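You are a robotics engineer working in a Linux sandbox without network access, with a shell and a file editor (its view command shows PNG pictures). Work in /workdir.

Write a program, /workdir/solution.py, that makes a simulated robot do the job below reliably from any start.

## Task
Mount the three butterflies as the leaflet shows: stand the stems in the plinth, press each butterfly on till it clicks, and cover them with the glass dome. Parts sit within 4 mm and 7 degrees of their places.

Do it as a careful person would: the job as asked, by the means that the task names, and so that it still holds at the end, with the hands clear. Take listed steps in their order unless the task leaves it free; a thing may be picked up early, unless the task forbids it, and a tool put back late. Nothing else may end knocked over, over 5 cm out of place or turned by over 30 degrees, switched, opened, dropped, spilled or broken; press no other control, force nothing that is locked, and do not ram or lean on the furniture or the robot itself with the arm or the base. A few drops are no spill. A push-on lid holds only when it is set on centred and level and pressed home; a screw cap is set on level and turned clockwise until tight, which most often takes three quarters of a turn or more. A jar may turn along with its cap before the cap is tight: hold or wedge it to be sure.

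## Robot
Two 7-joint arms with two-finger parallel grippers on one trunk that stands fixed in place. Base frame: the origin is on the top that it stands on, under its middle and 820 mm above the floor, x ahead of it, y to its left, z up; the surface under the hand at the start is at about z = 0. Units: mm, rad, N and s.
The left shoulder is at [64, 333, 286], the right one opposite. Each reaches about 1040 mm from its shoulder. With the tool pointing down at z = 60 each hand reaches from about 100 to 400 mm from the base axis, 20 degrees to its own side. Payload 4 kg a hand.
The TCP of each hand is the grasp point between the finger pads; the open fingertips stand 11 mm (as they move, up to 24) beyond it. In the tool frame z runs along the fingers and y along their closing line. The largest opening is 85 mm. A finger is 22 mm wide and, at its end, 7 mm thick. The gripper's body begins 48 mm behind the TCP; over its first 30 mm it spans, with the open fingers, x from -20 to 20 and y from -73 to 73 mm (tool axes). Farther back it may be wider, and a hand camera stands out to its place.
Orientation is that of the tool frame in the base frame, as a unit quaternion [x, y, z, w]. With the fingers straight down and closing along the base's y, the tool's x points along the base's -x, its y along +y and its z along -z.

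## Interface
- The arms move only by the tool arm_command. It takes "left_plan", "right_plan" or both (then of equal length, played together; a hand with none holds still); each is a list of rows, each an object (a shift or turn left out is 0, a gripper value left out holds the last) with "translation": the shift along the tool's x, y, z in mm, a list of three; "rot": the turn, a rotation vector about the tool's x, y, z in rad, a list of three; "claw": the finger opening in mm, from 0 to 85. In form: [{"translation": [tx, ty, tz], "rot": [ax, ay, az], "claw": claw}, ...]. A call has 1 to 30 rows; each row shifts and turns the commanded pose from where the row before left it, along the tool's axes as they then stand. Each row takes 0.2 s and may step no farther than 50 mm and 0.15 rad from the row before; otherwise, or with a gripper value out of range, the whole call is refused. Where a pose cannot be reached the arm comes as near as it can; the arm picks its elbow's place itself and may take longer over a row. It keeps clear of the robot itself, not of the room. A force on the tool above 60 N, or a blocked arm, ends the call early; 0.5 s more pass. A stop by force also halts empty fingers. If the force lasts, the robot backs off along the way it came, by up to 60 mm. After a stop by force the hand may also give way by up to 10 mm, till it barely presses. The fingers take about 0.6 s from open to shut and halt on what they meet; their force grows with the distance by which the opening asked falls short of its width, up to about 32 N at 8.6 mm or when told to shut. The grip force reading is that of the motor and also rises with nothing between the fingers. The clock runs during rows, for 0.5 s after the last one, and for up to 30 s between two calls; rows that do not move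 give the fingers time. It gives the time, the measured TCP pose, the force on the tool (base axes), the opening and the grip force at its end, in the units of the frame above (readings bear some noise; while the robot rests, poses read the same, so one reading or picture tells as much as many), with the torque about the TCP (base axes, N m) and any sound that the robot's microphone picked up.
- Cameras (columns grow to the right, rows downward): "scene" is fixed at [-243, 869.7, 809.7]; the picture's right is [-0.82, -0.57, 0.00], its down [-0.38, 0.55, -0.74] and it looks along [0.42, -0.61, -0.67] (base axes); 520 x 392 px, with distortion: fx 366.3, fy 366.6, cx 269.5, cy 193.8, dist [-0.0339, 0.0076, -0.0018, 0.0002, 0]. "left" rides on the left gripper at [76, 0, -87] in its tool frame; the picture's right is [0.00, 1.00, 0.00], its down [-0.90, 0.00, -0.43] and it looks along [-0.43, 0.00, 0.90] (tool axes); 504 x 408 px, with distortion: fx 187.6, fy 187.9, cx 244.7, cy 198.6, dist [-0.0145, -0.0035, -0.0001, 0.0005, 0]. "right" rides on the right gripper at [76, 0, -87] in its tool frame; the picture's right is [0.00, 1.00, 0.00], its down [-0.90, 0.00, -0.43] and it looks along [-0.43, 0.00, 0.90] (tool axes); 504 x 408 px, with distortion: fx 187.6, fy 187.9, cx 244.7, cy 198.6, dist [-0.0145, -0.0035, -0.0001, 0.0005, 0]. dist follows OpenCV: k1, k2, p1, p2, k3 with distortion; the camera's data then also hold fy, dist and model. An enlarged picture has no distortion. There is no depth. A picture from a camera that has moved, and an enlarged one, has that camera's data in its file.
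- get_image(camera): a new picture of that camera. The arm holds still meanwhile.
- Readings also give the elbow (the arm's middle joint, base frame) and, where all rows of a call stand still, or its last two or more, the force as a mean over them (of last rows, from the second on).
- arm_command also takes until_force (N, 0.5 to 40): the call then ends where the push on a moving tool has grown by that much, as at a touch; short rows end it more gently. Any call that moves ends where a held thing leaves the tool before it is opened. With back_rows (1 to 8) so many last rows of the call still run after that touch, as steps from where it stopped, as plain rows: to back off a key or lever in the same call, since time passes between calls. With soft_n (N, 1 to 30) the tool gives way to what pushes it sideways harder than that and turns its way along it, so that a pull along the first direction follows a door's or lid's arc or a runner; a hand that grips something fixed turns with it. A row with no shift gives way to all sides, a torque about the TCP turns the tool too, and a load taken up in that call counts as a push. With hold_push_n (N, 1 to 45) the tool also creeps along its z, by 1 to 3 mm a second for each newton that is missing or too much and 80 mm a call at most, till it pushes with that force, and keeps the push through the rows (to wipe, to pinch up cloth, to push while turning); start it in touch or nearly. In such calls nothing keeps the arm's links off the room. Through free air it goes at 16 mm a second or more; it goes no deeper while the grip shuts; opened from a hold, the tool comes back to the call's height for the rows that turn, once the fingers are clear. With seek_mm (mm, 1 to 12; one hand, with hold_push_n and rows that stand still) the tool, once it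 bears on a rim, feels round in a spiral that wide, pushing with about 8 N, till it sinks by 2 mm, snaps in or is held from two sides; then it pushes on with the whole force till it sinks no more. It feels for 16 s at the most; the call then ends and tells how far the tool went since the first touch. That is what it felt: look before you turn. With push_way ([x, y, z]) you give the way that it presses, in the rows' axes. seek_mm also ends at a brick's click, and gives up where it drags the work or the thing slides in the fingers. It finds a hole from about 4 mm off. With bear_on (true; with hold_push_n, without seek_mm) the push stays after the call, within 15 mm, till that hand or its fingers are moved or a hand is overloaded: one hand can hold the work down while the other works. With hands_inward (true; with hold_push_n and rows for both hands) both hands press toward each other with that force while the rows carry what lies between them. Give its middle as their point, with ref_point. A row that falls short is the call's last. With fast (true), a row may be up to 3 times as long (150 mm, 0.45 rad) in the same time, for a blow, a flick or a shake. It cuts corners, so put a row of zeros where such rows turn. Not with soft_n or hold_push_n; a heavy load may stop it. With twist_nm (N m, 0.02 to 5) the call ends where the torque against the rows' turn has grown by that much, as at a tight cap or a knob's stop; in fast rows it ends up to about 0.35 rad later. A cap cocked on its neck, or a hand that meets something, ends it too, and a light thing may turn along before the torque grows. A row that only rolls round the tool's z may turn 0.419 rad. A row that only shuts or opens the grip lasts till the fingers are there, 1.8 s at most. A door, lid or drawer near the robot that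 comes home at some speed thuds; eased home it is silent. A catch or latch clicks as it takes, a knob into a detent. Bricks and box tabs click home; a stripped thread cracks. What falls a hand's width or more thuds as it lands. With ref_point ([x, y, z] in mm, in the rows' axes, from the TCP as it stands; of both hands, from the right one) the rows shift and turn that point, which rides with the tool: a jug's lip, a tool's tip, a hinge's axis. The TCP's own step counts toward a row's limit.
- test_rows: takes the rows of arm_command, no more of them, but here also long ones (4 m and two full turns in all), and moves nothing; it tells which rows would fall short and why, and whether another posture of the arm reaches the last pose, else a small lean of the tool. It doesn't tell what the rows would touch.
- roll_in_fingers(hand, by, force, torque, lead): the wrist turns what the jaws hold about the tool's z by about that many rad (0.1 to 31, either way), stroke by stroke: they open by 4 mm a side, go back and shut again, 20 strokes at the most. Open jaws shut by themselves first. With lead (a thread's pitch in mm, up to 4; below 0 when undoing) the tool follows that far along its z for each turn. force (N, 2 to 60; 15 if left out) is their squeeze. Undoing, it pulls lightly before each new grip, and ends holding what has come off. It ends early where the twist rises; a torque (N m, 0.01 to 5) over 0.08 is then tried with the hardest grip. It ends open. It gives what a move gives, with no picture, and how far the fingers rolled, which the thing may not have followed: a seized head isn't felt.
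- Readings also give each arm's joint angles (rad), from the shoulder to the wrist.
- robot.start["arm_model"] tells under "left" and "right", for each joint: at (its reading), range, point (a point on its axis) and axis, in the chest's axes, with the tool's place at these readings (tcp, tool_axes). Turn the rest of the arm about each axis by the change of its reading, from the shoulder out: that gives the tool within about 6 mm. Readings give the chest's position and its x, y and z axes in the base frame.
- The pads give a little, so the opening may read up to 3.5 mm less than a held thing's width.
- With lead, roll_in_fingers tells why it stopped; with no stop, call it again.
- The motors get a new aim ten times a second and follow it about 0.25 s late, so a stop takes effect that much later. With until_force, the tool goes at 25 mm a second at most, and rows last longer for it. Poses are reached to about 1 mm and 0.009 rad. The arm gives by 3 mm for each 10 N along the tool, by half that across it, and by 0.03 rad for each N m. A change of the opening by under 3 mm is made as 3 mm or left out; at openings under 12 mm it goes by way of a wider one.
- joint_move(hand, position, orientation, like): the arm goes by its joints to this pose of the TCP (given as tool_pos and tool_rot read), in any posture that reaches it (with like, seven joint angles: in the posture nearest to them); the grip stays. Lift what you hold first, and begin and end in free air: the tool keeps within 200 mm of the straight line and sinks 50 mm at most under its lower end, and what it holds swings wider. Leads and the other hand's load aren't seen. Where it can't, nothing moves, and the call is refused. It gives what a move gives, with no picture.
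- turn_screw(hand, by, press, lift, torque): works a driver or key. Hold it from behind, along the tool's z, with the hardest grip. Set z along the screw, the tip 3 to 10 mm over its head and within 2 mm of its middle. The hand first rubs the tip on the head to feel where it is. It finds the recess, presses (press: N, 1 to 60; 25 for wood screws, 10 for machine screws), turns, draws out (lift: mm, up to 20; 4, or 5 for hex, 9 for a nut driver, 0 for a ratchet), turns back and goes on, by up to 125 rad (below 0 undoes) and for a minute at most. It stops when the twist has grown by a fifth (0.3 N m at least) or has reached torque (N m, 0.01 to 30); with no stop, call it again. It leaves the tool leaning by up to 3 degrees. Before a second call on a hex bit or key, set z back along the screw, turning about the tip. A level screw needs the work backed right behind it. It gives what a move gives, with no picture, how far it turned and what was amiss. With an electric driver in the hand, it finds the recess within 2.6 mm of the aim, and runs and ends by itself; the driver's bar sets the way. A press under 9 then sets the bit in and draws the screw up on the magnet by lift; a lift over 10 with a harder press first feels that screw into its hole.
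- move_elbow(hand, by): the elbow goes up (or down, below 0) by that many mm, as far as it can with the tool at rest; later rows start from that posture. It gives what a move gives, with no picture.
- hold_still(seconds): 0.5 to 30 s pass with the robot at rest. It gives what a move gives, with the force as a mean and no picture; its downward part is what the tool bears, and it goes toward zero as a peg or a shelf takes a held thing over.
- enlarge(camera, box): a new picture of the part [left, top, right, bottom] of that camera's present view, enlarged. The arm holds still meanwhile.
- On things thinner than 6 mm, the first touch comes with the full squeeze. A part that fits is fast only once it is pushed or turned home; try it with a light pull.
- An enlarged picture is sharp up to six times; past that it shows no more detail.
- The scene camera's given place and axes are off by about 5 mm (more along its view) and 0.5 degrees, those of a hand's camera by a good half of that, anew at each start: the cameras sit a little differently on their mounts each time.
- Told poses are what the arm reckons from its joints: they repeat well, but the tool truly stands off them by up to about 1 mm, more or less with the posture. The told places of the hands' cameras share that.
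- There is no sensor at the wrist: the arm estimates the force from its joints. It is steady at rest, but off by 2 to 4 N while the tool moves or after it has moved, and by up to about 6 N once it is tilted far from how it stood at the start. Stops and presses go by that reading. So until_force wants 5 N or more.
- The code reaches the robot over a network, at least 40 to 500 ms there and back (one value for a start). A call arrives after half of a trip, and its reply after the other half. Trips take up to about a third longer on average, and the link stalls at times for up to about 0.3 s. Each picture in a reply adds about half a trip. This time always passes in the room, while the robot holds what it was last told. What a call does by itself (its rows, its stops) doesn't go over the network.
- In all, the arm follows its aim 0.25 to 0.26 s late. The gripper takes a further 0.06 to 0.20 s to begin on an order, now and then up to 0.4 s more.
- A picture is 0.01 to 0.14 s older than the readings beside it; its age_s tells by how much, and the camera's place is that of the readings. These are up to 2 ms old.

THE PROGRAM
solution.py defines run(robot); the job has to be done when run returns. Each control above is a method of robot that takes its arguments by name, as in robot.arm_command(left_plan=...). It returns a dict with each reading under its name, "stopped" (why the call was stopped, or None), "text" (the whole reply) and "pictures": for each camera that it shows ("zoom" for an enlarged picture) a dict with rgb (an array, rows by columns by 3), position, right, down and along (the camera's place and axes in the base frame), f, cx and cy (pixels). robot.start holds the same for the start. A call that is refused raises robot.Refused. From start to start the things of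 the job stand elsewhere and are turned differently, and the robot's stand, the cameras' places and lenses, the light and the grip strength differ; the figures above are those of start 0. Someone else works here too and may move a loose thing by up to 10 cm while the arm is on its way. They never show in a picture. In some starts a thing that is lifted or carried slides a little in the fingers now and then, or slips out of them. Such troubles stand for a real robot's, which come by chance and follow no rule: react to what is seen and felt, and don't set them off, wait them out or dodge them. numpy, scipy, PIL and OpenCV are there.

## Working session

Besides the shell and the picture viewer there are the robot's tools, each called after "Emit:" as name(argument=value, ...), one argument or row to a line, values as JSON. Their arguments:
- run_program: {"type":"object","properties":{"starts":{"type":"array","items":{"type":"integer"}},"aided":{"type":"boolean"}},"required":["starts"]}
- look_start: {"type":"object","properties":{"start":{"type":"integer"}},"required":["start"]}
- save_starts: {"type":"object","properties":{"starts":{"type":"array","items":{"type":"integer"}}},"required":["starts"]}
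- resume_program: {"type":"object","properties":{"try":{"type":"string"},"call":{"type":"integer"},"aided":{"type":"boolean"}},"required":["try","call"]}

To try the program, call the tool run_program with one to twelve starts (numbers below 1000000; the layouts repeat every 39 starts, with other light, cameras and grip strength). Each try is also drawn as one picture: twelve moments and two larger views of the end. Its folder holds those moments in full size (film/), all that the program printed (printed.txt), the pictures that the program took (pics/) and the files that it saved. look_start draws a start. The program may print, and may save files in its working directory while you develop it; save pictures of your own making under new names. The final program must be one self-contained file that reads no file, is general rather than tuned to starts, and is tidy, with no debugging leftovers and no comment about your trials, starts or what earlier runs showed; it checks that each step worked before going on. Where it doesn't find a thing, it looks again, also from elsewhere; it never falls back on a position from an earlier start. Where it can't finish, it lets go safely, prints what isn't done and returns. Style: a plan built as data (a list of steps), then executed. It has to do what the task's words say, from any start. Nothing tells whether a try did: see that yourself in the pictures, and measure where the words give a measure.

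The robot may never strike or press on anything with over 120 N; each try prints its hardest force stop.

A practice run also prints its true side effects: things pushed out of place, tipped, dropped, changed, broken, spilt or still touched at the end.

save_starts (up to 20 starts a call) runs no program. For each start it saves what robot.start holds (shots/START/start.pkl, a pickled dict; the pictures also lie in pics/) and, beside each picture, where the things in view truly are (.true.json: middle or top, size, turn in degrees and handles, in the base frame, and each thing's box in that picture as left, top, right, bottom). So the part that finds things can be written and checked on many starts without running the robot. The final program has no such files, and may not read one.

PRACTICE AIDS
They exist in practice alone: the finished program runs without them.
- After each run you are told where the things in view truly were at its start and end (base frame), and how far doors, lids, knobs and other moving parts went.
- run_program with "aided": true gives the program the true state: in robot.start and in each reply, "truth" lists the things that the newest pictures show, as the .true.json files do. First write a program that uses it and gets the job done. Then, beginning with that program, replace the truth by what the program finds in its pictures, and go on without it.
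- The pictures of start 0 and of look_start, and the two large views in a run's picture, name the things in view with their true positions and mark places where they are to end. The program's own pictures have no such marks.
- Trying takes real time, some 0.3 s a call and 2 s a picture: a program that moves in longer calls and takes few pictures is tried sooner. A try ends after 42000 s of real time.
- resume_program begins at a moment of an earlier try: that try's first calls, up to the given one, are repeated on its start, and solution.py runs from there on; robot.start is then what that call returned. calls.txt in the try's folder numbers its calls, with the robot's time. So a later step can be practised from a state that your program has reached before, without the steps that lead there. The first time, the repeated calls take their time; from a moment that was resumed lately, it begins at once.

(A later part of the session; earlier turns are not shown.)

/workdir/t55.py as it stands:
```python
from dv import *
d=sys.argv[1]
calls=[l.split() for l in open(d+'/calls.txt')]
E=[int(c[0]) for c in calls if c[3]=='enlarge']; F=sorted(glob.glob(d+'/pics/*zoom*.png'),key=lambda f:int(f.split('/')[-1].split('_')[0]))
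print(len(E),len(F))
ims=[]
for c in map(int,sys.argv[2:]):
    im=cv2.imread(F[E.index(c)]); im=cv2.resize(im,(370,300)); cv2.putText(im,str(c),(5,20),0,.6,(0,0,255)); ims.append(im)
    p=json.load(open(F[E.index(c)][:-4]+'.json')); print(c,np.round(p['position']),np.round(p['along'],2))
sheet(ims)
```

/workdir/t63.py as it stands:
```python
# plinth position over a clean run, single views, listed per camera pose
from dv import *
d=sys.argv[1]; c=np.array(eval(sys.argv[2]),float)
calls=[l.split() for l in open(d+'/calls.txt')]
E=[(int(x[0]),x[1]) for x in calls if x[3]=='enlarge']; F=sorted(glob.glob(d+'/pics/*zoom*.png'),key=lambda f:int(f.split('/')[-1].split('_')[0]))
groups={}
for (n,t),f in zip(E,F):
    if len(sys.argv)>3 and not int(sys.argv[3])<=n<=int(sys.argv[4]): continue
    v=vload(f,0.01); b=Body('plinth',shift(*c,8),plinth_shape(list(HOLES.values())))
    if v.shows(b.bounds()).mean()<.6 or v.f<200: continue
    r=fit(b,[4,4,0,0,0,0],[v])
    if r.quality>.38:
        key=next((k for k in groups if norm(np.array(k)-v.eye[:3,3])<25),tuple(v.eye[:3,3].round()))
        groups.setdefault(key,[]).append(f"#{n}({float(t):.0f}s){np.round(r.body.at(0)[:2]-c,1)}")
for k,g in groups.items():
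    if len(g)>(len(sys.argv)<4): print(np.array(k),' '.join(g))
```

Emit:
run_program(
  starts=[6311,2002,694,2653,1342,6313,4154,4077,2432,4060,7532,2004],
)

```text
start 6311: the program ran to its end; ended at 637 s after 434 calls; force stops 0; side effects: none; picture: runs/042_start6311/film.png
truly, at the start (base frame, mm): long brass stem middle [315.0, -203.0, 65.0], turned -90.0 degrees; medium brass stem middle [239.0, -203.0, 50.0], turned -90.0 degrees; short brass stem middle [346.0, -103.0, 31.0], turned -35.0 degrees; glass dome middle [203.0, -59.0, 95.0], turned 158.0 degrees; blue enamel butterfly middle [213.0, -421.0, 38.0], turned -90.0 degrees; orange enamel butterfly middle [297.0, -421.0, 38.0], turned -90.0 degrees; yellow enamel butterfly middle [363.0, -186.0, 12.0], turned 63.0 degrees; nail lamp plug middle [618.0, -150.0, 260.0], turned -90.0 degrees; wax warmer plug middle [618.0, 50.0, 260.0], turned -90.0 degrees; battery charger plug middle [618.0, -505.0, 260.0], turned -90.0 degrees; nail lamp cord middle [603.0, -142.0, 81.0]; wax heat dial middle [387.0, -10.0, 40.0], turned to 0.0 degrees (shut 0.0, open 140.0); nail lamp button middle [505.0, -275.0, 109.0], slid to -0.0 (shut 0.0, open 3.0); wax warmer middle [475.0, -10.0, 38.0], turned -90.0 degrees; perfume bottle middle [539.0, -533.0, 515.0], turned -92.0 degrees; curling wand plug middle [618.0, -440.0, 260.0], turned -90.0 degrees
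truly, at the end (base frame, mm): long brass stem middle [296.0, -306.0, 67.0], turned -90.0 degrees; medium brass stem middle [265.0, -287.0, 52.0], turned -90.0 degrees; short brass stem middle [265.0, -324.0, 37.0], turned 9.0 degrees; glass dome middle [275.0, -306.0, 114.0], turned 158.0 degrees; blue enamel butterfly middle [296.0, -306.0, 131.0], turned -88.0 degrees; orange enamel butterfly middle [265.0, -287.0, 101.0], turned 90.0 degrees; yellow enamel butterfly middle [265.0, -324.0, 71.0], turned -90.0 degrees; lavender oil bottle pump middle [349.0, -715.0, 157.0], slid to -0.0 (shut 0.0, open 14.0); hair dryer switch middle [313.0, 263.0, 48.0], turned to -0.0 degrees (shut 0.0, open 50.0); roller heater lid middle [484.0, 215.0, 102.0], turned to -0.0 degrees (shut 0.0, open 95.0); hair dryer middle [295.0, 230.0, 36.0], turned -90.0 degrees; curling wand switch middle [235.0, -530.0, 44.0], turned to -0.0 degrees (shut 0.0, open 50.0); lavender oil bottle middle [355.0, -715.0, 67.0], turned -90.0 degrees; curling wand middle [240.0, -630.0, 18.0], turned -90.0 degrees; roller heater switch middle [415.0, 140.0, 28.0], turned to -0.0 degrees (shut 0.0, open 50.0); oil diffuser lid middle [490.0, -700.0, 108.0], turned to -0.0 degrees (shut 0.0, open 100.0)
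truly, parts that move: wax heat dial turns from 0 (shut) to 140 (open) degrees: 0 at the start, 0 to 0 on the way, 0 at the end; nail lamp button slides from 0 (shut) to 3 (open) mm: -0 at the start, -0 to -0 on the way, -0 at the end; lavender oil bottle pump slides from 0 (shut) to 14 (open) mm: -0 at the start, -0 to -0 on the way, -0 at the end; ring box lid turns from 0 (shut) to 115 (open) degrees: -0 at the start, -0 to -0 on the way, -0 at the end; curling wand switch turns from 0 (shut) to 50 (open) degrees: -0 at the start, -0 to -0 on the way, -0 at the end; oil diffuser lid turns from 0 (shut) to 100 (open) degrees: -0 at the start, -0 to -0 on the way, -0 at the end; roller heater switch turns from 0 (shut) to 50 (open) degrees: -0 at the start, -0 to -0 on the way, -0 at the end; roller heater lid turns from 0 (shut) to 95 (open) degrees: -0 at the start, -0 to -0 on the way, -0 at the end
The butterflies are mounted and covered.

start 2002: the program ran to its end; ended at 625 s after 399 calls; force stops 0; side effects: none; picture: runs/042_start2002/film.png
truly, at the start (base frame, mm): long brass stem middle [365.0, -153.0, 65.0], turned -90.0 degrees; medium brass stem middle [289.0, -153.0, 50.0], turned -90.0 degrees; short brass stem middle [372.0, -10.0, 31.0], turned -103.0 degrees; glass dome middle [278.0, -62.0, 98.0], turned 80.0 degrees; blue enamel butterfly middle [263.0, -371.0, 38.0], turned -90.0 degrees; orange enamel butterfly middle [347.0, -371.0, 38.0], turned -90.0 degrees; yellow enamel butterfly middle [305.0, -371.0, 38.0], turned -90.0 degrees; lavender oil bottle pump middle [399.0, -665.0, 157.0], slid to -0.0 (shut 0.0, open 14.0); oil diffuser lid middle [540.0, -650.0, 108.0], turned to -0.0 degrees (shut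 0.0, open 100.0); nail lamp plug middle [668.0, -100.0, 260.0], turned -90.0 degrees; lavender oil bottle middle [405.0, -665.0, 67.0], turned -90.0 degrees; oil diffuser plug middle [668.0, -590.0, 260.0], turned -90.0 degrees; nail lamp button middle [555.0, -225.0, 109.0], slid to -0.0 (shut 0.0, open 3.0); diffuser button middle [468.0, -650.0, 21.0], slid to -0.0 (shut 0.0, open 3.0); nail lamp middle [535.0, -170.0, 53.0], turned -90.0 degrees; oil diffuser middle [537.0, -650.0, 45.0], turned -90.0 degrees
truly, at the end (base frame, mm): long brass stem middle [346.0, -256.0, 67.0], turned -89.0 degrees; medium brass stem middle [314.0, -238.0, 52.0], turned 179.0 degrees; short brass stem middle [314.0, -274.0, 37.0], turned 107.0 degrees; glass dome middle [324.0, -257.0, 114.0], turned 78.0 degrees; blue enamel butterfly middle [346.0, -257.0, 131.0], turned -91.0 degrees; orange enamel butterfly middle [314.0, -238.0, 101.0], turned -90.0 degrees; yellow enamel butterfly middle [314.0, -274.0, 71.0], turned -90.0 degrees; lavender oil bottle pump middle [399.0, -665.0, 157.0], slid to -0.0 (shut 0.0, open 14.0); hair dryer switch middle [363.0, 313.0, 48.0], turned to -0.0 degrees (shut 0.0, open 50.0); roller heater lid middle [534.0, 265.0, 102.0], turned to -0.0 degrees (shut 0.0, open 95.0); hair dryer middle [345.0, 280.0, 36.0], turned -90.0 degrees; curling wand switch middle [285.0, -480.0, 44.0], turned to -0.0 degrees (shut 0.0, open 50.0); lavender oil bottle middle [405.0, -665.0, 67.0], turned -90.0 degrees; curling wand middle [290.0, -580.0, 18.0], turned -90.0 degrees; roller heater switch middle [465.0, 190.0, 28.0], turned to -0.0 degrees (shut 0.0, open 50.0); oil diffuser lid middle [540.0, -650.0, 108.0], turned to -0.0 degrees (shut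 0.0, open 100.0)
truly, parts that move: lavender oil bottle pump slides from 0 (shut) to 14 (open) mm: -0 at the start, -0 to -0 on the way, -0 at the end; oil diffuser lid turns from 0 (shut) to 100 (open) degrees: -0 at the start, -0 to -0 on the way, -0 at the end; nail lamp button slides from 0 (shut) to 3 (open) mm: -0 at the start, -0 to -0 on the way, -0 at the end; diffuser button slides from 0 (shut) to 3 (open) mm: -0 at the start, -0 to -0 on the way, -0 at the end; curling wand switch turns from 0 (shut) to 50 (open) degrees: -0 at the start, -0 to -0 on the way, -0 at the end; wax heat dial turns from 0 (shut) to 140 (open) degrees: 0 at the start, 0 to 0 on the way, 0 at the end; sprung minus contact slides from 0 (shut) to 4 (open) mm: -0 at the start, -0 to -0 on the way, -0 at the end; roller heater switch turns from 0 (shut) to 50 (open) degrees: -0 at the start, -0 to -0 on the way, -0 at the end
The butterflies are mounted and covered.

start 694: the program ran to its end; ended at 736 s after 466 calls; force stops 0; side effects: none; picture: runs/042_start694/film.png
truly, at the start (base frame, mm): long brass stem middle [315.0, -203.0, 65.0], turned -90.0 degrees; medium brass stem middle [239.0, -203.0, 50.0], turned -90.0 degrees; short brass stem middle [201.0, -195.0, 31.0], turned -137.0 degrees; glass dome middle [284.0, -81.0, 98.0], turned -37.0 degrees; blue enamel butterfly middle [213.0, -421.0, 38.0], turned -90.0 degrees; orange enamel butterfly middle [181.0, -338.0, 11.0], turned -90.0 degrees; yellow enamel butterfly middle [255.0, -421.0, 38.0], turned -90.0 degrees; wax warmer plug middle [618.0, 50.0, 260.0], turned -90.0 degrees; perfume bottle middle [539.0, -533.0, 515.0], turned -92.0 degrees; perfume bottle middle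 [524.0, -603.0, 510.0], turned -91.0 degrees; battery charger plug middle [618.0, -505.0, 260.0], turned -90.0 degrees; perfume bottle middle [543.0, -466.0, 517.0], turned -98.0 degrees; nail lamp plug middle [618.0, -150.0, 260.0], turned -90.0 degrees; curling wand plug middle [618.0, -440.0, 260.0], turned -90.0 degrees; oil diffuser plug middle [618.0, -640.0, 260.0], turned -90.0 degrees; ring box middle [550.0, -371.0, 497.0], turned -88.0 degrees
truly, at the end (base frame, mm): long brass stem middle [297.0, -306.0, 67.0], turned -91.0 degrees; medium brass stem middle [266.0, -287.0, 52.0], turned -120.0 degrees; short brass stem middle [266.0, -323.0, 37.0], turned -62.0 degrees; glass dome middle [275.0, -307.0, 114.0], turned -38.0 degrees; blue enamel butterfly middle [297.0, -306.0, 131.0], turned -91.0 degrees; orange enamel butterfly middle [266.0, -287.0, 101.0], turned 88.0 degrees; yellow enamel butterfly middle [266.0, -323.0, 71.0], turned -90.0 degrees; lavender oil bottle pump middle [349.0, -715.0, 157.0], slid to -0.0 (shut 0.0, open 14.0); hair dryer switch middle [313.0, 263.0, 48.0], turned to -0.0 degrees (shut 0.0, open 50.0); roller heater lid middle [484.0, 215.0, 102.0], turned to -0.0 degrees (shut 0.0, open 95.0); hair dryer middle [295.0, 230.0, 36.0], turned -90.0 degrees; curling wand switch middle [235.0, -530.0, 44.0], turned to -0.0 degrees (shut 0.0, open 50.0); lavender oil bottle middle [355.0, -715.0, 67.0], turned -90.0 degrees; perfume bottle middle [524.0, -603.0, 510.0], turned -91.0 degrees; curling wand middle [240.0, -630.0, 18.0], turned -90.0 degrees; roller heater switch middle [415.0, 140.0, 28.0], turned to -0.0 degrees (shut 0.0, open 50.0)
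truly, parts that move: lavender oil bottle pump slides from 0 (shut) to 14 (open) mm: -0 at the start, -0 to -0 on the way, -0 at the end; ring box lid turns from 0 (shut) to 115 (open) degrees: -0 at the start, -0 to -0 on the way, -0 at the end; wax heat dial turns from 0 (shut) to 140 (open) degrees: 0 at the start, 0 to 0 on the way, 0 at the end; curling wand switch turns from 0 (shut) to 50 (open) degrees: -0 at the start, -0 to -0 on the way, -0 at the end; oil diffuser lid turns from 0 (shut) to 100 (open) degrees: -0 at the start, -0 to -0 on the way, -0 at the end; nail lamp button slides from 0 (shut) to 3 (open) mm: -0 at the start, -0 to -0 on the way, -0 at the end; roller heater switch turns from 0 (shut) to 50 (open) degrees: -0 at the start, -0 to -0 on the way, -0 at the end; roller heater lid turns from 0 (shut) to 95 (open) degrees: -0 at the start, -0 to -0 on the way, -0 at the end
Setback: the left arm has fallen short
The butterflies are mounted and covered.

start 2653: the program ran to its end; ended at 661 s after 406 calls; force stops 0; side effects: none; picture: runs/042_start2653/film.png
truly, at the start (base frame, mm): long brass stem middle [315.0, -203.0, 65.0], turned -90.0 degrees; medium brass stem middle [239.0, -203.0, 50.0], turned -90.0 degrees; short brass stem middle [347.0, -207.0, 31.0], turned -157.0 degrees; glass dome middle [290.0, -67.0, 98.0], turned 92.0 degrees; blue enamel butterfly middle [202.0, -394.0, 15.0], turned 38.0 degrees; orange enamel butterfly middle [297.0, -421.0, 38.0], turned -90.0 degrees; yellow enamel butterfly middle [255.0, -421.0, 38.0], turned -90.0 degrees; nail lamp plug middle [618.0, -150.0, 260.0], turned -90.0 degrees; wax warmer plug middle [618.0, 50.0, 260.0], turned -90.0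 degrees; battery charger plug middle [618.0, -505.0, 260.0], turned -90.0 degrees; nail lamp cord middle [603.0, -141.0, 81.0]; perfume bottle middle [539.0, -533.0, 515.0], turned -92.0 degrees; curling wand plug middle [618.0, -440.0, 260.0], turned -90.0 degrees; perfume bottle middle [543.0, -466.0, 517.0], turned -98.0 degrees; lavender oil bottle pump middle [349.0, -715.0, 157.0], slid to -0.0 (shut 0.0, open 14.0); oil diffuser plug middle [618.0, -640.0, 260.0], turned -90.0 degrees
truly, at the end (base frame, mm): long brass stem middle [296.0, -306.0, 67.0], turned -91.0 degrees; medium brass stem middle [265.0, -288.0, 52.0], turned -119.0 degrees; short brass stem middle [264.0, -324.0, 37.0], turned -86.0 degrees; glass dome middle [275.0, -306.0, 114.0], turned 92.0 degrees; blue enamel butterfly middle [296.0, -306.0, 131.0], turned -91.0 degrees; orange enamel butterfly middle [265.0, -288.0, 101.0], turned 89.0 degrees; yellow enamel butterfly middle [264.0, -324.0, 71.0], turned -90.0 degrees; lavender oil bottle pump middle [349.0, -715.0, 157.0], slid to -0.0 (shut 0.0, open 14.0); hair dryer switch middle [313.0, 263.0, 48.0], turned to -0.0 degrees (shut 0.0, open 50.0); roller heater lid middle [484.0, 215.0, 102.0], turned to -0.0 degrees (shut 0.0, open 95.0); hair dryer middle [295.0, 230.0, 36.0], turned -90.0 degrees; lavender oil bottle middle [355.0, -715.0, 67.0], turned -90.0 degrees; curling wand switch middle [235.0, -530.0, 44.0], turned to -0.0 degrees (shut 0.0, open 50.0); curling wand middle [240.0, -630.0, 18.0], turned -90.0 degrees; roller heater switch middle [415.0, 140.0, 28.0], turned to -0.0 degrees (shut 0.0, open 50.0); oil diffuser lid middle [490.0, -700.0, 108.0], turned to -0.0 degrees (shut 0.0, open 100.0)
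truly, parts that move: lavender oil bottle pump slides from 0 (shut) to 14 (open) mm: -0 at the start, -0 to -0 on the way, -0 at the end; wax heat dial turns from 0 (shut) to 140 (open) degrees: 0 at the start, 0 to 0 on the way, 0 at the end; ring box lid turns from 0 (shut) to 115 (open) degrees: -0 at the start, -0 to -0 on the way, -0 at the end; curling wand switch turns from 0 (shut) to 50 (open) degrees: -0 at the start, -0 to -0 on the way, -0 at the end; oil diffuser lid turns from 0 (shut) to 100 (open) degrees: -0 at the start, -0 to -0 on the way, -0 at the end; nail lamp button slides from 0 (shut) to 3 (open) mm: -0 at the start, -0 to -0 on the way, -0 at the end; roller heater switch turns from 0 (shut) to 50 (open) degrees: -0 at the start, -0 to -0 on the way, -0 at the end; roller heater lid turns from 0 (shut) to 95 (open) degrees: -0 at the start, -0 to -0 on the way, -0 at the end
The butterflies are mounted and covered.

start 1342: the program ran to its end; ended at 765 s after 501 calls; force stops 0; side effects: none; picture: runs/042_start1342/film.png
truly, at the start (base frame, mm): long brass stem middle [315.0, -203.0, 65.0], turned -90.0 degrees; medium brass stem middle [239.0, -203.0, 50.0], turned -90.0 degrees; short brass stem middle [352.0, -219.0, 31.0], turned -62.0 degrees; glass dome middle [300.0, -51.0, 98.0], turned 57.0 degrees; blue enamel butterfly middle [182.0, -404.0, 10.0], turned 43.0 degrees; orange enamel butterfly middle [297.0, -421.0, 38.0], turned -90.0 degrees; yellow enamel butterfly middle [188.0, -162.0, 13.0], turned 47.0 degrees; lavender oil bottle pump middle [349.0, -715.0, 157.0], slid to -0.0 (shut 0.0, open 14.0); oil diffuser lid middle [490.0, -700.0, 108.0], turned to -0.0 degrees (shut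 0.0, open 100.0); oil diffuser plug middle [618.0, -640.0, 260.0], turned -90.0 degrees; wax warmer plug middle [618.0, 50.0, 260.0], turned -90.0 degrees; battery charger plug middle [618.0, -505.0, 260.0], turned -90.0 degrees; lavender oil bottle middle [355.0, -715.0, 67.0], turned -90.0 degrees; oil diffuser cord middle [603.0, -629.0, 83.0]; nail lamp plug middle [618.0, -150.0, 260.0], turned -90.0 degrees; oil diffuser middle [487.0, -700.0, 45.0], turned -90.0 degrees
truly, at the end (base frame, mm): long brass stem middle [299.0, -303.0, 67.0], turned -90.0 degrees; medium brass stem middle [268.0, -286.0, 52.0], turned -120.0 degrees; short brass stem middle [269.0, -321.0, 37.0], turned 12.0 degrees; glass dome middle [277.0, -303.0, 114.0], turned 58.0 degrees; blue enamel butterfly middle [299.0, -303.0, 131.0], turned -90.0 degrees; orange enamel butterfly middle [268.0, -286.0, 101.0], turned 89.0 degrees; yellow enamel butterfly middle [269.0, -321.0, 71.0], turned -90.0 degrees; lavender oil bottle pump middle [349.0, -715.0, 157.0], slid to -0.0 (shut 0.0, open 14.0); hair dryer switch middle [313.0, 263.0, 48.0], turned to -0.0 degrees (shut 0.0, open 50.0); roller heater lid middle [484.0, 215.0, 102.0], turned to -0.0 degrees (shut 0.0, open 95.0); hair dryer middle [295.0, 230.0, 36.0], turned -90.0 degrees; lavender oil bottle middle [355.0, -715.0, 67.0], turned -90.0 degrees; curling wand switch middle [235.0, -530.0, 44.0], turned to -0.0 degrees (shut 0.0, open 50.0); curling wand middle [240.0, -630.0, 18.0], turned -90.0 degrees; oil diffuser lid middle [490.0, -700.0, 108.0], turned to -0.0 degrees (shut 0.0, open 100.0); roller heater switch middle [415.0, 140.0, 28.0], turned to -0.0 degrees (shut 0.0, open 50.0)
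truly, parts that move: lavender oil bottle pump slides from 0 (shut) to 14 (open) mm: -0 at the start, -0 to -0 on the way, -0 at the end; oil diffuser lid turns from 0 (shut) to 100 (open) degrees: -0 at the start, -0 to -0 on the way, -0 at the end; diffuser button slides from 0 (shut) to 3 (open) mm: -0 at the start, -0 to -0 on the way, -0 at the end; wax heat dial turns from 0 (shut) to 140 (open) degrees: 0 at the start, 0 to 0 on the way, 0 at the end; curling wand switch turns from 0 (shut) to 50 (open) degrees: -0 at the start, -0 to -0 on the way, -0 at the end; nail lamp button slides from 0 (shut) to 3 (open) mm: -0 at the start, -0 to -0 on the way, -0 at the end; roller heater switch turns from 0 (shut) to 50 (open) degrees: -0 at the start, -0 to -0 on the way, -0 at the end; roller heater lid turns from 0 (shut) to 95 (open) degrees: -0 at the start, -0 to -0 on the way, -0 at the end
Setback: the fingers did not get hold of the blue butterfly
The butterflies are mounted and covered.

start 6313: the program ran to its end; ended at 590 s after 388 calls; force stops 0; side effects: none; picture: runs/042_start6313/film.png
truly, at the start (base frame, mm): long brass stem middle [315.0, -203.0, 65.0], turned -90.0 degrees; medium brass stem middle [239.0, -203.0, 50.0], turned -90.0 degrees; short brass stem middle [277.0, -203.0, 35.0], turned -90.0 degrees; glass dome middle [242.0, -86.0, 98.0], turned -53.0 degrees; blue enamel butterfly middle [181.0, -240.0, 11.0], turned -88.0 degrees; orange enamel butterfly middle [297.0, -421.0, 38.0], turned -90.0 degrees; yellow enamel butterfly middle [255.0, -421.0, 38.0], turned -90.0 degrees; nail lamp plug middle [618.0, -150.0, 260.0], turned -90.0 degrees; wax warmer plug middle [618.0, 50.0, 260.0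], turned -90.0 degrees; make-up lamp switch middle [618.0, -240.0, 375.0], turned to 50.0 degrees (shut 0.0, open 50.0); battery charger plug middle [618.0, -505.0, 260.0], turned -90.0 degrees; curling wand plug middle [618.0, -440.0, 260.0], turned -90.0 degrees; lavender oil bottle pump middle [349.0, -715.0, 157.0], slid to -0.0 (shut 0.0, open 14.0); oil diffuser plug middle [618.0, -640.0, 260.0], turned -90.0 degrees; toothbrush charger plug middle [618.0, -350.0, 260.0], turned -90.0 degrees; curling wand cord middle [500.0, -446.0, 49.0]
truly, at the end (base frame, mm): long brass stem middle [296.0, -306.0, 67.0], turned -90.0 degrees; medium brass stem middle [264.0, -288.0, 52.0], turned -75.0 degrees; short brass stem middle [265.0, -323.0, 37.0], turned -15.0 degrees; glass dome middle [276.0, -306.0, 114.0], turned -53.0 degrees; blue enamel butterfly middle [296.0, -306.0, 131.0], turned 90.0 degrees; orange enamel butterfly middle [264.0, -288.0, 101.0], turned 90.0 degrees; yellow enamel butterfly middle [265.0, -323.0, 71.0], turned -89.0 degrees; lavender oil bottle pump middle [349.0, -715.0, 157.0], slid to -0.0 (shut 0.0, open 14.0); hair dryer switch middle [313.0, 263.0, 48.0], turned to -0.0 degrees (shut 0.0, open 50.0); roller heater lid middle [484.0, 215.0, 102.0], turned to -0.0 degrees (shut 0.0, open 95.0); hair dryer middle [295.0, 230.0, 36.0], turned -90.0 degrees; curling wand switch middle [235.0, -530.0, 44.0], turned to -0.0 degrees (shut 0.0, open 50.0); lavender oil bottle middle [355.0, -715.0, 67.0], turned -90.0 degrees; curling wand middle [240.0, -630.0, 18.0], turned -90.0 degrees; roller heater switch middle [415.0, 140.0, 28.0], turned to -0.0 degrees (shut 0.0, open 50.0); oil diffuser lid middle [490.0, -700.0, 108.0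], turned to -0.0 degrees (shut 0.0, open 100.0)
truly, parts that move: make-up lamp switch turns from 0 (shut) to 50 (open) degrees: 50 at the start, 50 to 50 on the way, 50 at the end; lavender oil bottle pump slides from 0 (shut) to 14 (open) mm: -0 at the start, -0 to -0 on the way, -0 at the end; wax heat dial turns from 0 (shut) to 140 (open) degrees: 0 at the start, 0 to 0 on the way, 0 at the end; oil diffuser lid turns from 0 (shut) to 100 (open) degrees: -0 at the start, -0 to -0 on the way, -0 at the end; curling wand switch turns from 0 (shut) to 50 (open) degrees: -0 at the start, -0 to -0 on the way, -0 at the end; nail lamp button slides from 0 (shut) to 3 (open) mm: -0 at the start, -0 to -0 on the way, -0 at the end; roller heater switch turns from 0 (shut) to 50 (open) degrees: -0 at the start, -0 to -0 on the way, -0 at the end; roller heater lid turns from 0 (shut) to 95 (open) degrees: -0 at the start, -0 to -0 on the way, -0 at the end
The butterflies are mounted and covered.

start 4154: the program ran to its end; ended at 587 s after 405 calls; force stops 0; side effects: none; picture: runs/042_start4154/film.png
truly, at the start (base frame, mm): long brass stem middle [315.0, -203.0, 65.0], turned -90.0 degrees; medium brass stem middle [239.0, -203.0, 50.0], turned -90.0 degrees; short brass stem middle [272.0, -14.0, 23.0], turned -120.0 degrees; glass dome middle [275.0, -112.0, 98.0], turned -90.0 degrees; blue enamel butterfly middle [213.0, -421.0, 38.0], turned -90.0 degrees; orange enamel butterfly middle [297.0, -421.0, 38.0], turned -90.0 degrees; yellow enamel butterfly middle [255.0, -421.0, 38.0], turned -90.0 degrees; wax warmer plug middle [618.0, 50.0, 260.0], turned -90.0 degrees; nail lamp plug middle [618.0, -150.0, 260.0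], turned -90.0 degrees; lavender oil bottle pump middle [349.0, -715.0, 157.0], slid to -0.0 (shut 0.0, open 14.0); oil diffuser plug middle [618.0, -640.0, 260.0], turned -90.0 degrees; oil diffuser lid middle [490.0, -700.0, 108.0], turned to -0.0 degrees (shut 0.0, open 100.0); wax warmer cord middle [604.0, 61.0, 83.0]; battery charger plug middle [618.0, -505.0, 260.0], turned -90.0 degrees; perfume bottle middle [524.0, -603.0, 510.0], turned -91.0 degrees; lavender oil bottle middle [355.0, -715.0, 67.0], turned -90.0 degrees
truly, at the end (base frame, mm): long brass stem middle [296.0, -306.0, 67.0], turned -75.0 degrees; medium brass stem middle [264.0, -288.0, 52.0], turned -30.0 degrees; short brass stem middle [265.0, -325.0, 37.0], turned 29.0 degrees; glass dome middle [275.0, -306.0, 114.0], turned -91.0 degrees; blue enamel butterfly middle [296.0, -306.0, 131.0], turned -91.0 degrees; orange enamel butterfly middle [264.0, -288.0, 101.0], turned -89.0 degrees; yellow enamel butterfly middle [265.0, -325.0, 71.0], turned -90.0 degrees; lavender oil bottle pump middle [349.0, -715.0, 157.0], slid to -0.0 (shut 0.0, open 14.0); hair dryer switch middle [313.0, 263.0, 48.0], turned to -0.0 degrees (shut 0.0, open 50.0); roller heater lid middle [484.0, 215.0, 102.0], turned to -0.0 degrees (shut 0.0, open 95.0); hair dryer middle [295.0, 230.0, 36.0], turned -90.0 degrees; curling wand switch middle [235.0, -530.0, 44.0], turned to -0.0 degrees (shut 0.0, open 50.0); lavender oil bottle middle [355.0, -715.0, 67.0], turned -90.0 degrees; perfume bottle middle [524.0, -603.0, 510.0], turned -91.0 degrees; curling wand middle [240.0, -630.0, 18.0], turned -90.0 degrees; roller heater switch middle [415.0, 140.0, 28.0], turned to -0.0 degrees (shut 0.0, open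 50.0)
truly, parts that move: lavender oil bottle pump slides from 0 (shut) to 14 (open) mm: -0 at the start, -0 to -0 on the way, -0 at the end; oil diffuser lid turns from 0 (shut) to 100 (open) degrees: -0 at the start, -0 to -0 on the way, -0 at the end; wax heat dial turns from 0 (shut) to 140 (open) degrees: 0 at the start, 0 to 0 on the way, 0 at the end; curling wand switch turns from 0 (shut) to 50 (open) degrees: -0 at the start, -0 to -0 on the way, -0 at the end; ring box lid turns from 0 (shut) to 115 (open) degrees: -0 at the start, -0 to -0 on the way, -0 at the end; nail lamp button slides from 0 (shut) to 3 (open) mm: -0 at the start, -0 to -0 on the way, -0 at the end; roller heater switch turns from 0 (shut) to 50 (open) degrees: -0 at the start, -0 to -0 on the way, -0 at the end; roller heater lid turns from 0 (shut) to 95 (open) degrees: -0 at the start, -0 to -0 on the way, -0 at the end
The butterflies are mounted and covered.

start 4077: the program ran to its end; ended at 556 s after 393 calls; force stops 0; side effects: none; picture: runs/042_start4077/film.png
truly, at the start (base frame, mm): long brass stem middle [315.0, -203.0, 65.0], turned -90.0 degrees; medium brass stem middle [239.0, -203.0, 50.0], turned -90.0 degrees; short brass stem middle [196.0, -200.0, 31.0], turned -157.0 degrees; glass dome middle [292.0, -63.0, 98.0], turned 139.0 degrees; blue enamel butterfly middle [213.0, -421.0, 38.0], turned -90.0 degrees; orange enamel butterfly middle [297.0, -421.0, 38.0], turned -90.0 degrees; yellow enamel butterfly middle [255.0, -421.0, 38.0], turned -90.0 degrees; wax warmer plug middle [618.0, 50.0, 260.0], turned -90.0 degrees; nail lamp plug middle [618.0, -150.0, 260.0], turned -90.0 degrees; battery charger plug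 middle [618.0, -505.0, 260.0], turned -90.0 degrees; wax warmer cord middle [604.0, 61.0, 83.0]; curling wand plug middle [618.0, -440.0, 260.0], turned -90.0 degrees; nail lamp cord middle [603.0, -141.0, 81.0]; lavender oil bottle pump middle [349.0, -715.0, 157.0], slid to -0.0 (shut 0.0, open 14.0); oil diffuser plug middle [618.0, -640.0, 260.0], turned -90.0 degrees; make-up lamp switch middle [618.0, -240.0, 375.0], turned to 50.0 degrees (shut 0.0, open 50.0)
truly, at the end (base frame, mm): long brass stem middle [296.0, -306.0, 67.0], turned -90.0 degrees; medium brass stem middle [264.0, -288.0, 52.0], turned -120.0 degrees; short brass stem middle [264.0, -324.0, 37.0], turned -88.0 degrees; glass dome middle [275.0, -306.0, 114.0], turned 138.0 degrees; blue enamel butterfly middle [296.0, -306.0, 131.0], turned -92.0 degrees; orange enamel butterfly middle [264.0, -288.0, 101.0], turned 90.0 degrees; yellow enamel butterfly middle [264.0, -324.0, 71.0], turned -90.0 degrees; lavender oil bottle pump middle [349.0, -715.0, 157.0], slid to -0.0 (shut 0.0, open 14.0); hair dryer switch middle [313.0, 263.0, 48.0], turned to -0.0 degrees (shut 0.0, open 50.0); roller heater lid middle [484.0, 215.0, 102.0], turned to -0.0 degrees (shut 0.0, open 95.0); hair dryer middle [295.0, 230.0, 36.0], turned -90.0 degrees; curling wand switch middle [235.0, -530.0, 44.0], turned to -0.0 degrees (shut 0.0, open 50.0); lavender oil bottle middle [355.0, -715.0, 67.0], turned -90.0 degrees; curling wand middle [240.0, -630.0, 18.0], turned -90.0 degrees; roller heater switch middle [415.0, 140.0, 28.0], turned to -0.0 degrees (shut 0.0, open 50.0); oil diffuser lid middle [490.0, -700.0, 108.0], turned to -0.0 degrees (shut 0.0, open 100.0)
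truly, parts that move: lavender oil bottle pump slides from 0 (shut) to 14 (open) mm: -0 at the start, -0 to -0 on the way, -0 at the end; make-up lamp switch turns from 0 (shut) to 50 (open) degrees: 50 at the start, 50 to 50 on the way, 50 at the end; oil diffuser lid turns from 0 (shut) to 100 (open) degrees: -0 at the start, -0 to -0 on the way, -0 at the end; wax heat dial turns from 0 (shut) to 140 (open) degrees: 0 at the start, 0 to 0 on the way, 0 at the end; curling wand switch turns from 0 (shut) to 50 (open) degrees: -0 at the start, -0 to -0 on the way, -0 at the end; nail lamp button slides from 0 (shut) to 3 (open) mm: -0 at the start, -0 to -0 on the way, -0 at the end; roller heater switch turns from 0 (shut) to 50 (open) degrees: -0 at the start, -0 to -0 on the way, -0 at the end; roller heater lid turns from 0 (shut) to 95 (open) degrees: -0 at the start, -0 to -0 on the way, -0 at the end
The butterflies are mounted and covered.

start 2432: the program ran to its end; ended at 587 s after 401 calls; force stops 0; side effects: none; picture: runs/042_start2432/film.png
truly, at the start (base frame, mm): long brass stem middle [315.0, -203.0, 65.0], turned -90.0 degrees; medium brass stem middle [239.0, -203.0, 50.0], turned -90.0 degrees; short brass stem middle [277.0, -203.0, 35.0], turned -90.0 degrees; glass dome middle [239.0, -108.0, 98.0], turned -58.0 degrees; blue enamel butterfly middle [197.0, -398.0, 13.0], turned 180.0 degrees; orange enamel butterfly middle [297.0, -421.0, 38.0], turned -90.0 degrees; yellow enamel butterfly middle [255.0, -421.0, 38.0], turned -90.0 degrees; lavender oil bottle pump middle [349.0, -715.0, 157.0], slid to -0.0 (shut 0.0, open 14.0); wax warmer plug middle [618.0, 50.0, 260.0], turned -90.0 degrees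; oil diffuser plug middle [618.0, -640.0, 260.0], turned -90.0 degrees; oil diffuser lid middle [490.0, -700.0, 108.0], turned to -0.0 degrees (shut 0.0, open 100.0); battery charger plug middle [618.0, -505.0, 260.0], turned -90.0 degrees; lavender oil bottle middle [355.0, -715.0, 67.0], turned -90.0 degrees; curling wand plug middle [618.0, -440.0, 260.0], turned -90.0 degrees; oil diffuser cord middle [603.0, -629.0, 83.0]; diffuser button middle [418.0, -700.0, 21.0], slid to -0.0 (shut 0.0, open 3.0)
truly, at the end (base frame, mm): long brass stem middle [296.0, -306.0, 67.0], turned -90.0 degrees; medium brass stem middle [264.0, -288.0, 52.0], turned -30.0 degrees; short brass stem middle [265.0, -325.0, 37.0], turned 151.0 degrees; glass dome middle [277.0, -306.0, 114.0], turned -59.0 degrees; blue enamel butterfly middle [296.0, -306.0, 131.0], turned -91.0 degrees; orange enamel butterfly middle [264.0, -288.0, 101.0], turned -89.0 degrees; yellow enamel butterfly middle [265.0, -325.0, 71.0], turned -90.0 degrees; lavender oil bottle pump middle [349.0, -715.0, 157.0], slid to -0.0 (shut 0.0, open 14.0); hair dryer switch middle [313.0, 263.0, 48.0], turned to -0.0 degrees (shut 0.0, open 50.0); roller heater lid middle [484.0, 215.0, 102.0], turned to -0.0 degrees (shut 0.0, open 95.0); hair dryer middle [295.0, 230.0, 36.0], turned -90.0 degrees; curling wand switch middle [235.0, -530.0, 44.0], turned to -0.0 degrees (shut 0.0, open 50.0); lavender oil bottle middle [355.0, -715.0, 67.0], turned -90.0 degrees; curling wand middle [240.0, -630.0, 18.0], turned -90.0 degrees; roller heater switch middle [415.0, 140.0, 28.0], turned to -0.0 degrees (shut 0.0, open 50.0); oil diffuser lid middle [490.0, -700.0, 108.0], turned to -0.0 degrees (shut 0.0, open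 100.0)
truly, parts that move: lavender oil bottle pump slides from 0 (shut) to 14 (open) mm: -0 at the start, -0 to -0 on the way, -0 at the end; oil diffuser lid turns from 0 (shut) to 100 (open) degrees: -0 at the start, -0 to -0 on the way, -0 at the end; diffuser button slides from 0 (shut) to 3 (open) mm: -0 at the start, -0 to -0 on the way, -0 at the end; wax heat dial turns from 0 (shut) to 140 (open) degrees: 0 at the start, 0 to 0 on the way, 0 at the end; curling wand switch turns from 0 (shut) to 50 (open) degrees: -0 at the start, -0 to -0 on the way, -0 at the end; ring box lid turns from 0 (shut) to 115 (open) degrees: -0 at the start, -0 to -0 on the way, -0 at the end; nail lamp button slides from 0 (shut) to 3 (open) mm: -0 at the start, -0 to -0 on the way, -0 at the end; roller heater switch turns from 0 (shut) to 50 (open) degrees: -0 at the start, -0 to -0 on the way, -0 at the end
The butterflies are mounted and covered.

start 4060: the program ran to its end; ended at 632 s after 409 calls; force stops 0; side effects: none; picture: runs/042_start4060/film.png
truly, at the start (base frame, mm): long brass stem middle [315.0, -203.0, 65.0], turned -90.0 degrees; medium brass stem middle [239.0, -203.0, 50.0], turned -90.0 degrees; short brass stem middle [352.0, -161.0, 31.0], turned -133.0 degrees; glass dome middle [264.0, -33.0, 96.0], turned -145.0 degrees; blue enamel butterfly middle [213.0, -421.0, 38.0], turned -90.0 degrees; orange enamel butterfly middle [297.0, -421.0, 38.0], turned -90.0 degrees; yellow enamel butterfly middle [255.0, -421.0, 38.0], turned -90.0 degrees; perfume bottle middle [539.0, -533.0, 515.0], turned -92.0 degrees; battery charger plug middle [618.0, -505.0, 260.0], turned -90.0 degrees; perfume bottle middle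 [543.0, -466.0, 517.0], turned -98.0 degrees; oil diffuser plug middle [618.0, -640.0, 260.0], turned -90.0 degrees; curling wand plug middle [618.0, -440.0, 260.0], turned -90.0 degrees; wax heat dial middle [387.0, -10.0, 40.0], turned to 0.0 degrees (shut 0.0, open 140.0); wax warmer plug middle [618.0, 50.0, 260.0], turned -90.0 degrees; ring box middle [550.0, -371.0, 497.0], turned -88.0 degrees; lavender oil bottle pump middle [349.0, -715.0, 157.0], slid to -0.0 (shut 0.0, open 14.0)
truly, at the end (base frame, mm): long brass stem middle [296.0, -306.0, 67.0], turned -120.0 degrees; medium brass stem middle [265.0, -288.0, 52.0], turned -90.0 degrees; short brass stem middle [264.0, -324.0, 37.0], turned -57.0 degrees; glass dome middle [275.0, -306.0, 114.0], turned -97.0 degrees; blue enamel butterfly middle [296.0, -306.0, 131.0], turned -91.0 degrees; orange enamel butterfly middle [265.0, -288.0, 101.0], turned 90.0 degrees; yellow enamel butterfly middle [264.0, -324.0, 71.0], turned -90.0 degrees; lavender oil bottle pump middle [349.0, -715.0, 157.0], slid to -0.0 (shut 0.0, open 14.0); hair dryer switch middle [313.0, 263.0, 48.0], turned to -0.0 degrees (shut 0.0, open 50.0); roller heater lid middle [484.0, 215.0, 102.0], turned to -0.0 degrees (shut 0.0, open 95.0); hair dryer middle [295.0, 230.0, 36.0], turned -90.0 degrees; curling wand switch middle [235.0, -530.0, 44.0], turned to -0.0 degrees (shut 0.0, open 50.0); lavender oil bottle middle [355.0, -715.0, 67.0], turned -90.0 degrees; perfume bottle middle [524.0, -603.0, 510.0], turned -91.0 degrees; curling wand middle [240.0, -630.0, 18.0], turned -90.0 degrees; roller heater switch middle [415.0, 140.0, 28.0], turned to -0.0 degrees (shut 0.0, open 50.0)
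truly, parts that move: wax heat dial turns from 0 (shut) to 140 (open) degrees: 0 at the start, 0 to 0 on the way, 0 at the end; lavender oil bottle pump slides from 0 (shut) to 14 (open) mm: -0 at the start, -0 to -0 on the way, -0 at the end; ring box lid turns from 0 (shut) to 115 (open) degrees: -0 at the start, -0 to -0 on the way, -0 at the end; curling wand switch turns from 0 (shut) to 50 (open) degrees: -0 at the start, -0 to -0 on the way, -0 at the end; oil diffuser lid turns from 0 (shut) to 100 (open) degrees: -0 at the start, -0 to -0 on the way, -0 at the end; nail lamp button slides from 0 (shut) to 3 (open) mm: -0 at the start, -0 to -0 on the way, -0 at the end; roller heater switch turns from 0 (shut) to 50 (open) degrees: -0 at the start, -0 to -0 on the way, -0 at the end; roller heater lid turns from 0 (shut) to 95 (open) degrees: -0 at the start, -0 to -0 on the way, -0 at the end
Setback: cannot find the dome
The butterflies are mounted and covered.

start 7532: the program ran to its end; ended at 669 s after 436 calls; force stops 0; side effects: none; picture: runs/042_start7532/film.png
truly, at the start (base frame, mm): long brass stem middle [315.0, -203.0, 65.0], turned -90.0 degrees; medium brass stem middle [239.0, -203.0, 50.0], turned -90.0 degrees; short brass stem middle [277.0, -203.0, 35.0], turned -90.0 degrees; glass dome middle [286.0, -62.0, 98.0], turned 67.0 degrees; blue enamel butterfly middle [202.0, -435.0, 15.0], turned 17.0 degrees; orange enamel butterfly middle [297.0, -421.0, 38.0], turned -90.0 degrees; yellow enamel butterfly middle [255.0, -421.0, 38.0], turned -90.0 degrees; battery charger plug middle [618.0, -505.0, 260.0], turned -90.0 degrees; curling wand plug middle [618.0, -440.0, 260.0], turned -90.0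 degrees; nail lamp plug middle [618.0, -150.0, 260.0], turned -90.0 degrees; wax warmer plug middle [618.0, 50.0, 260.0], turned -90.0 degrees; make-up lamp switch middle [618.0, -240.0, 375.0], turned to 50.0 degrees (shut 0.0, open 50.0); toothbrush charger plug middle [618.0, -350.0, 260.0], turned -90.0 degrees; battery charger cord middle [599.0, -489.0, 86.0]; curling wand cord middle [500.0, -447.0, 49.0]; perfume bottle middle [539.0, -533.0, 515.0], turned -92.0 degrees
truly, at the end (base frame, mm): long brass stem middle [296.0, -306.0, 67.0], turned -90.0 degrees; medium brass stem middle [266.0, -287.0, 52.0], turned -120.0 degrees; short brass stem middle [265.0, -323.0, 37.0], turned -15.0 degrees; glass dome middle [274.0, -306.0, 114.0], turned 67.0 degrees; blue enamel butterfly middle [296.0, -306.0, 131.0], turned 89.0 degrees; orange enamel butterfly middle [266.0, -287.0, 101.0], turned 90.0 degrees; yellow enamel butterfly middle [265.0, -323.0, 71.0], turned -90.0 degrees; lavender oil bottle pump middle [349.0, -715.0, 157.0], slid to -0.0 (shut 0.0, open 14.0); hair dryer switch middle [313.0, 263.0, 48.0], turned to -0.0 degrees (shut 0.0, open 50.0); roller heater lid middle [484.0, 215.0, 102.0], turned to -0.0 degrees (shut 0.0, open 95.0); hair dryer middle [295.0, 230.0, 36.0], turned -90.0 degrees; lavender oil bottle middle [355.0, -715.0, 67.0], turned -90.0 degrees; curling wand switch middle [235.0, -530.0, 44.0], turned to -0.0 degrees (shut 0.0, open 50.0); curling wand middle [240.0, -630.0, 18.0], turned -90.0 degrees; roller heater switch middle [415.0, 140.0, 28.0], turned to -0.0 degrees (shut 0.0, open 50.0); oil diffuser lid middle [490.0, -700.0, 108.0], turned to -0.0 degrees (shut 0.0, open 100.0)
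truly, parts that move: make-up lamp switch turns from 0 (shut) to 50 (open) degrees: 50 at the start, 50 to 50 on the way, 50 at the end; oil diffuser lid turns from 0 (shut) to 100 (open) degrees: -0 at the start, -0 to -0 on the way, -0 at the end; lavender oil bottle pump slides from 0 (shut) to 14 (open) mm: -0 at the start, -0 to -0 on the way, -0 at the end; wax heat dial turns from 0 (shut) to 140 (open) degrees: 0 at the start, 0 to 0 on the way, 0 at the end; curling wand switch turns from 0 (shut) to 50 (open) degrees: -0 at the start, -0 to -0 on the way, -0 at the end; ring box lid turns from 0 (shut) to 115 (open) degrees: -0 at the start, -0 to -0 on the way, -0 at the end; nail lamp button slides from 0 (shut) to 3 (open) mm: -0 at the start, -0 to -0 on the way, -0 at the end; roller heater switch turns from 0 (shut) to 50 (open) degrees: -0 at the start, -0 to -0 on the way, -0 at the end
The butterflies are mounted and covered.

start 2004: the program ran to its end; ended at 658 s after 424 calls; force stops 0; side effects: none; picture: runs/042_start2004/film.png
truly, at the start (base frame, mm): long brass stem middle [315.0, -203.0, 65.0], turned -90.0 degrees; medium brass stem middle [239.0, -203.0, 50.0], turned -90.0 degrees; short brass stem middle [325.0, -94.0, 31.0], turned 125.0 degrees; glass dome middle [215.0, -28.0, 95.0], turned -84.0 degrees; blue enamel butterfly middle [213.0, -421.0, 38.0], turned -90.0 degrees; orange enamel butterfly middle [365.0, -310.0, 12.0], turned 95.0 degrees; yellow enamel butterfly middle [255.0, -421.0, 38.0], turned -90.0 degrees; battery charger plug middle [618.0, -505.0, 260.0], turned -90.0 degrees; curling wand plug middle [618.0, -440.0, 260.0], turned -90.0 degrees; curling wand cord middle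 [500.0, -446.0, 49.0]; wax heat dial middle [387.0, -10.0, 40.0], turned to 0.0 degrees (shut 0.0, open 140.0); toothbrush charger plug middle [618.0, -350.0, 260.0], turned -90.0 degrees; sprung minus contact middle [465.0, -540.0, 24.0], slid to -0.0 (shut 0.0, open 4.0); battery charger cord middle [600.0, -489.0, 86.0]; wax warmer middle [475.0, -10.0, 38.0], turned -90.0 degrees; oil diffuser plug middle [618.0, -640.0, 260.0], turned -90.0 degrees
truly, at the end (base frame, mm): long brass stem middle [296.0, -306.0, 67.0], turned -89.0 degrees; medium brass stem middle [264.0, -288.0, 52.0], turned -120.0 degrees; short brass stem middle [264.0, -324.0, 37.0], turned -157.0 degrees; glass dome middle [275.0, -306.0, 114.0], turned -82.0 degrees; blue enamel butterfly middle [296.0, -306.0, 131.0], turned -91.0 degrees; orange enamel butterfly middle [264.0, -288.0, 101.0], turned -90.0 degrees; yellow enamel butterfly middle [264.0, -324.0, 71.0], turned -89.0 degrees; lavender oil bottle pump middle [349.0, -715.0, 157.0], slid to -0.0 (shut 0.0, open 14.0); hair dryer switch middle [313.0, 263.0, 48.0], turned to -0.0 degrees (shut 0.0, open 50.0); roller heater lid middle [484.0, 215.0, 102.0], turned to -0.0 degrees (shut 0.0, open 95.0); hair dryer middle [295.0, 230.0, 36.0], turned -90.0 degrees; curling wand switch middle [235.0, -530.0, 44.0], turned to -0.0 degrees (shut 0.0, open 50.0); lavender oil bottle middle [355.0, -715.0, 67.0], turned -90.0 degrees; curling wand middle [240.0, -630.0, 18.0], turned -90.0 degrees; roller heater switch middle [415.0, 140.0, 28.0], turned to -0.0 degrees (shut 0.0, open 50.0); oil diffuser lid middle [490.0, -700.0, 108.0], turned to -0.0 degrees (shut 0.0, open 100.0)
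truly, parts that move: wax heat dial turns from 0 (shut) to 140 (open) degrees: 0 at the start, 0 to 0 on the way, 0 at the end; sprung minus contact slides from 0 (shut) to 4 (open) mm: -0 at the start, -0 to -0 on the way, -0 at the end; nail lamp button slides from 0 (shut) to 3 (open) mm: -0 at the start, -0 to -0 on the way, -0 at the end; lavender oil bottle pump slides from 0 (shut) to 14 (open) mm: -0 at the start, -0 to -0 on the way, -0 at the end; curling wand switch turns from 0 (shut) to 50 (open) degrees: -0 at the start, -0 to -0 on the way, -0 at the end; oil diffuser lid turns from 0 (shut) to 100 (open) degrees: -0 at the start, -0 to -0 on the way, -0 at the end; roller heater switch turns from 0 (shut) to 50 (open) degrees: -0 at the start, -0 to -0 on the way, -0 at the end; roller heater lid turns from 0 (shut) to 95 (open) degrees: -0 at the start, -0 to -0 on the way, -0 at the end
The butterflies are mounted and covered.
```

```bash
cd /workdir && python3 t63.py runs/042_start1342 275,-306 45 560 | sed 's/([0-9]*s)//g'
```

```text
[236. -40. 401.] #50[1.2 0.9] #54[1.3 0.8] #55[1.2 0.5] #359[5.  2.7] #361[5.3 2.5] #363[5.3 2.5] #369[5.  2.6] #370[4.7 2.4] #377[5.2 2.8]
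[ 401. -451.  400.] #51[0.1 0.9] #56[0.1 0.8] #75[-0.2  0.7] #360[4.1 3.2] #362[3.8 2.9] #364[3.7 2.9] #371[4.  3.1]
[371. 180. 408.] #78[0.9 2.5] #235[1.  2.3] #245[1.  2.3] #293[1.2 2.3] #409[4.4 4.1]
[ 407. -178.  224.] #85[-1.7 -0.5]
[426. -81. 246.] #91[1.5 0.7] #92[1.6 0.5]
[249. -51. 246.] #96[-0.   0.5] #106[0.2 0.3]
[ 387. -283.  229.] #97[-1.1  0.9] #107[-1.1  0.7]
[ 350. -612.  418.] #114[0.8 0.9] #127[0.9 0.8] #151[0.8 0.6] #160[0.8 0.6] #165[0.8 0.7]
[ 299. -482.  195.] #129[0.8 1.4]
[  65. -455.  246.] #134[-1.  -0.7] #145[-1.  -0.8]
[ 300. -518.  196.] #167[1.1 1.7] #168[1.1 1.7]
[ 113. -451.  196.] #176[-1.2 -0.2] #187[-1.4 -0.2]
[ 166. -153.  222.] #270[1.3 0.1] #281[1.4 0.1]
[ 263. -446.  150.] #271[1.7 0. ]
[ 263. -472.  167.] #282[ 1.2 -0.3] #290[ 1.3 -0.2]
[ 483. -209.  191.] #313[0.8 0.3]
[380. -88. 191.] #317[ 0.9 -1.8] #327[ 0.9 -1.8]
[ 267. -178.  200.] #318[-1.  -0.7]
[ 266. -160.  224.] #328[-1.5 -0.7]
[ 312. -376.  260.] #414[4.1 2.1] #433[4.  1.9]
[345. -73. 220.] #419[4.7 1.7] #421[4.5 2.3]
[ 197. -211.  239.] #432[4.5 2.6]
[ 299. -386.  284.] #447[4.2 1.7]
[338. -74. 432.] #461[ 3.  -1.4]
[ 315. -371.  440.] #464[3.3 1.3] #471[3.6 1.2]
[318. -75. 198.] #468[3.7 0.6]
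[ 429. -179.  196.] #483[4.3 3.9] #493[4.  4.1]
[ 316. -371.  314.] #484[4. 2.]
[ 318. -371.  342.] #494[4.1 1.9]
```

```bash
cd /workdir && awk '$1>=327 && $1<=364 {printf "%s:%s:%s ", $1,$2,substr($4,1,3)}' runs/042_start1342/calls.txt; echo; python3 t55.py runs/042_start1342 $(awk '$1>=329 && $1<=378 && $4=="enlarge" {print $1}' runs/042_start1342/calls.txt | head -16) | cut -c1-60
```

```text
327:498.6:enl 328:498.9:enl 329:500.9:arm 330:503.1:arm 331:505.4:arm 332:507.6:arm 333:512.2:arm 334:512.6:enl 335:514.8:arm 336:516.9:arm 337:518.9:arm 338:521.0:arm 339:522.0:arm 340:522.2:enl 341:522.4:enl 342:523.8:arm 343:526.2:arm 344:527.8:arm 345:530.7:arm 346:531.9:hol 347:532.7:arm 348:534.4:arm 349:536.3:arm 350:538.1:arm 351:539.4:arm 352:541.5:arm 353:543.6:arm 354:545.6:arm 355:547.7:arm 356:549.6:arm 357:549.7:enl 358:549.9:enl 359:550.2:enl 360:550.4:enl 361:550.9:enl 362:551.1:enl 363:555.0:enl 364:555.2:enl 
161 161
334 [ 266. -160.  224.] [-0.01 -0.72 -0.7 ]
340 [371. 179. 408.] [-0.43 -0.   -0.9 ]
341 [ 270. -520.  123.] [-0.47  0.6  -0.64]
357 [235. -40. 400.] [ 0.43  0.   -0.9 ]
358 [ 400. -450.  401.] [-0.43 -0.   -0.9 ]
359 [234. -40. 401.] [ 0.43  0.   -0.9 ]
360 [ 400. -450.  401.] [-0.43 -0.   -0.9 ]
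361 [234. -40. 400.] [ 0.43  0.   -0.9 ]
362 [ 400. -450.  401.] [-0.43 -0.   -0.9 ]
363 [234. -40. 400.] [ 0.43  0.   -0.9 ]
364 [ 400. -450.  401.] [-0.43 -0.   -0.9 ]
365 [234. -40. 400.] [ 0.43  0.   -0.9 ]
366 [ 400. -450.  401.] [-0.43 -0.   -0.9 ]
367 [234. -40. 400.] [ 0.43  0.   -0.9 ]
368 [ 400. -450.  401.] [-0.43 -0.   -0.9 ]
369 [234. -40. 400.] [ 0.43  0.   -0.9 ]
```

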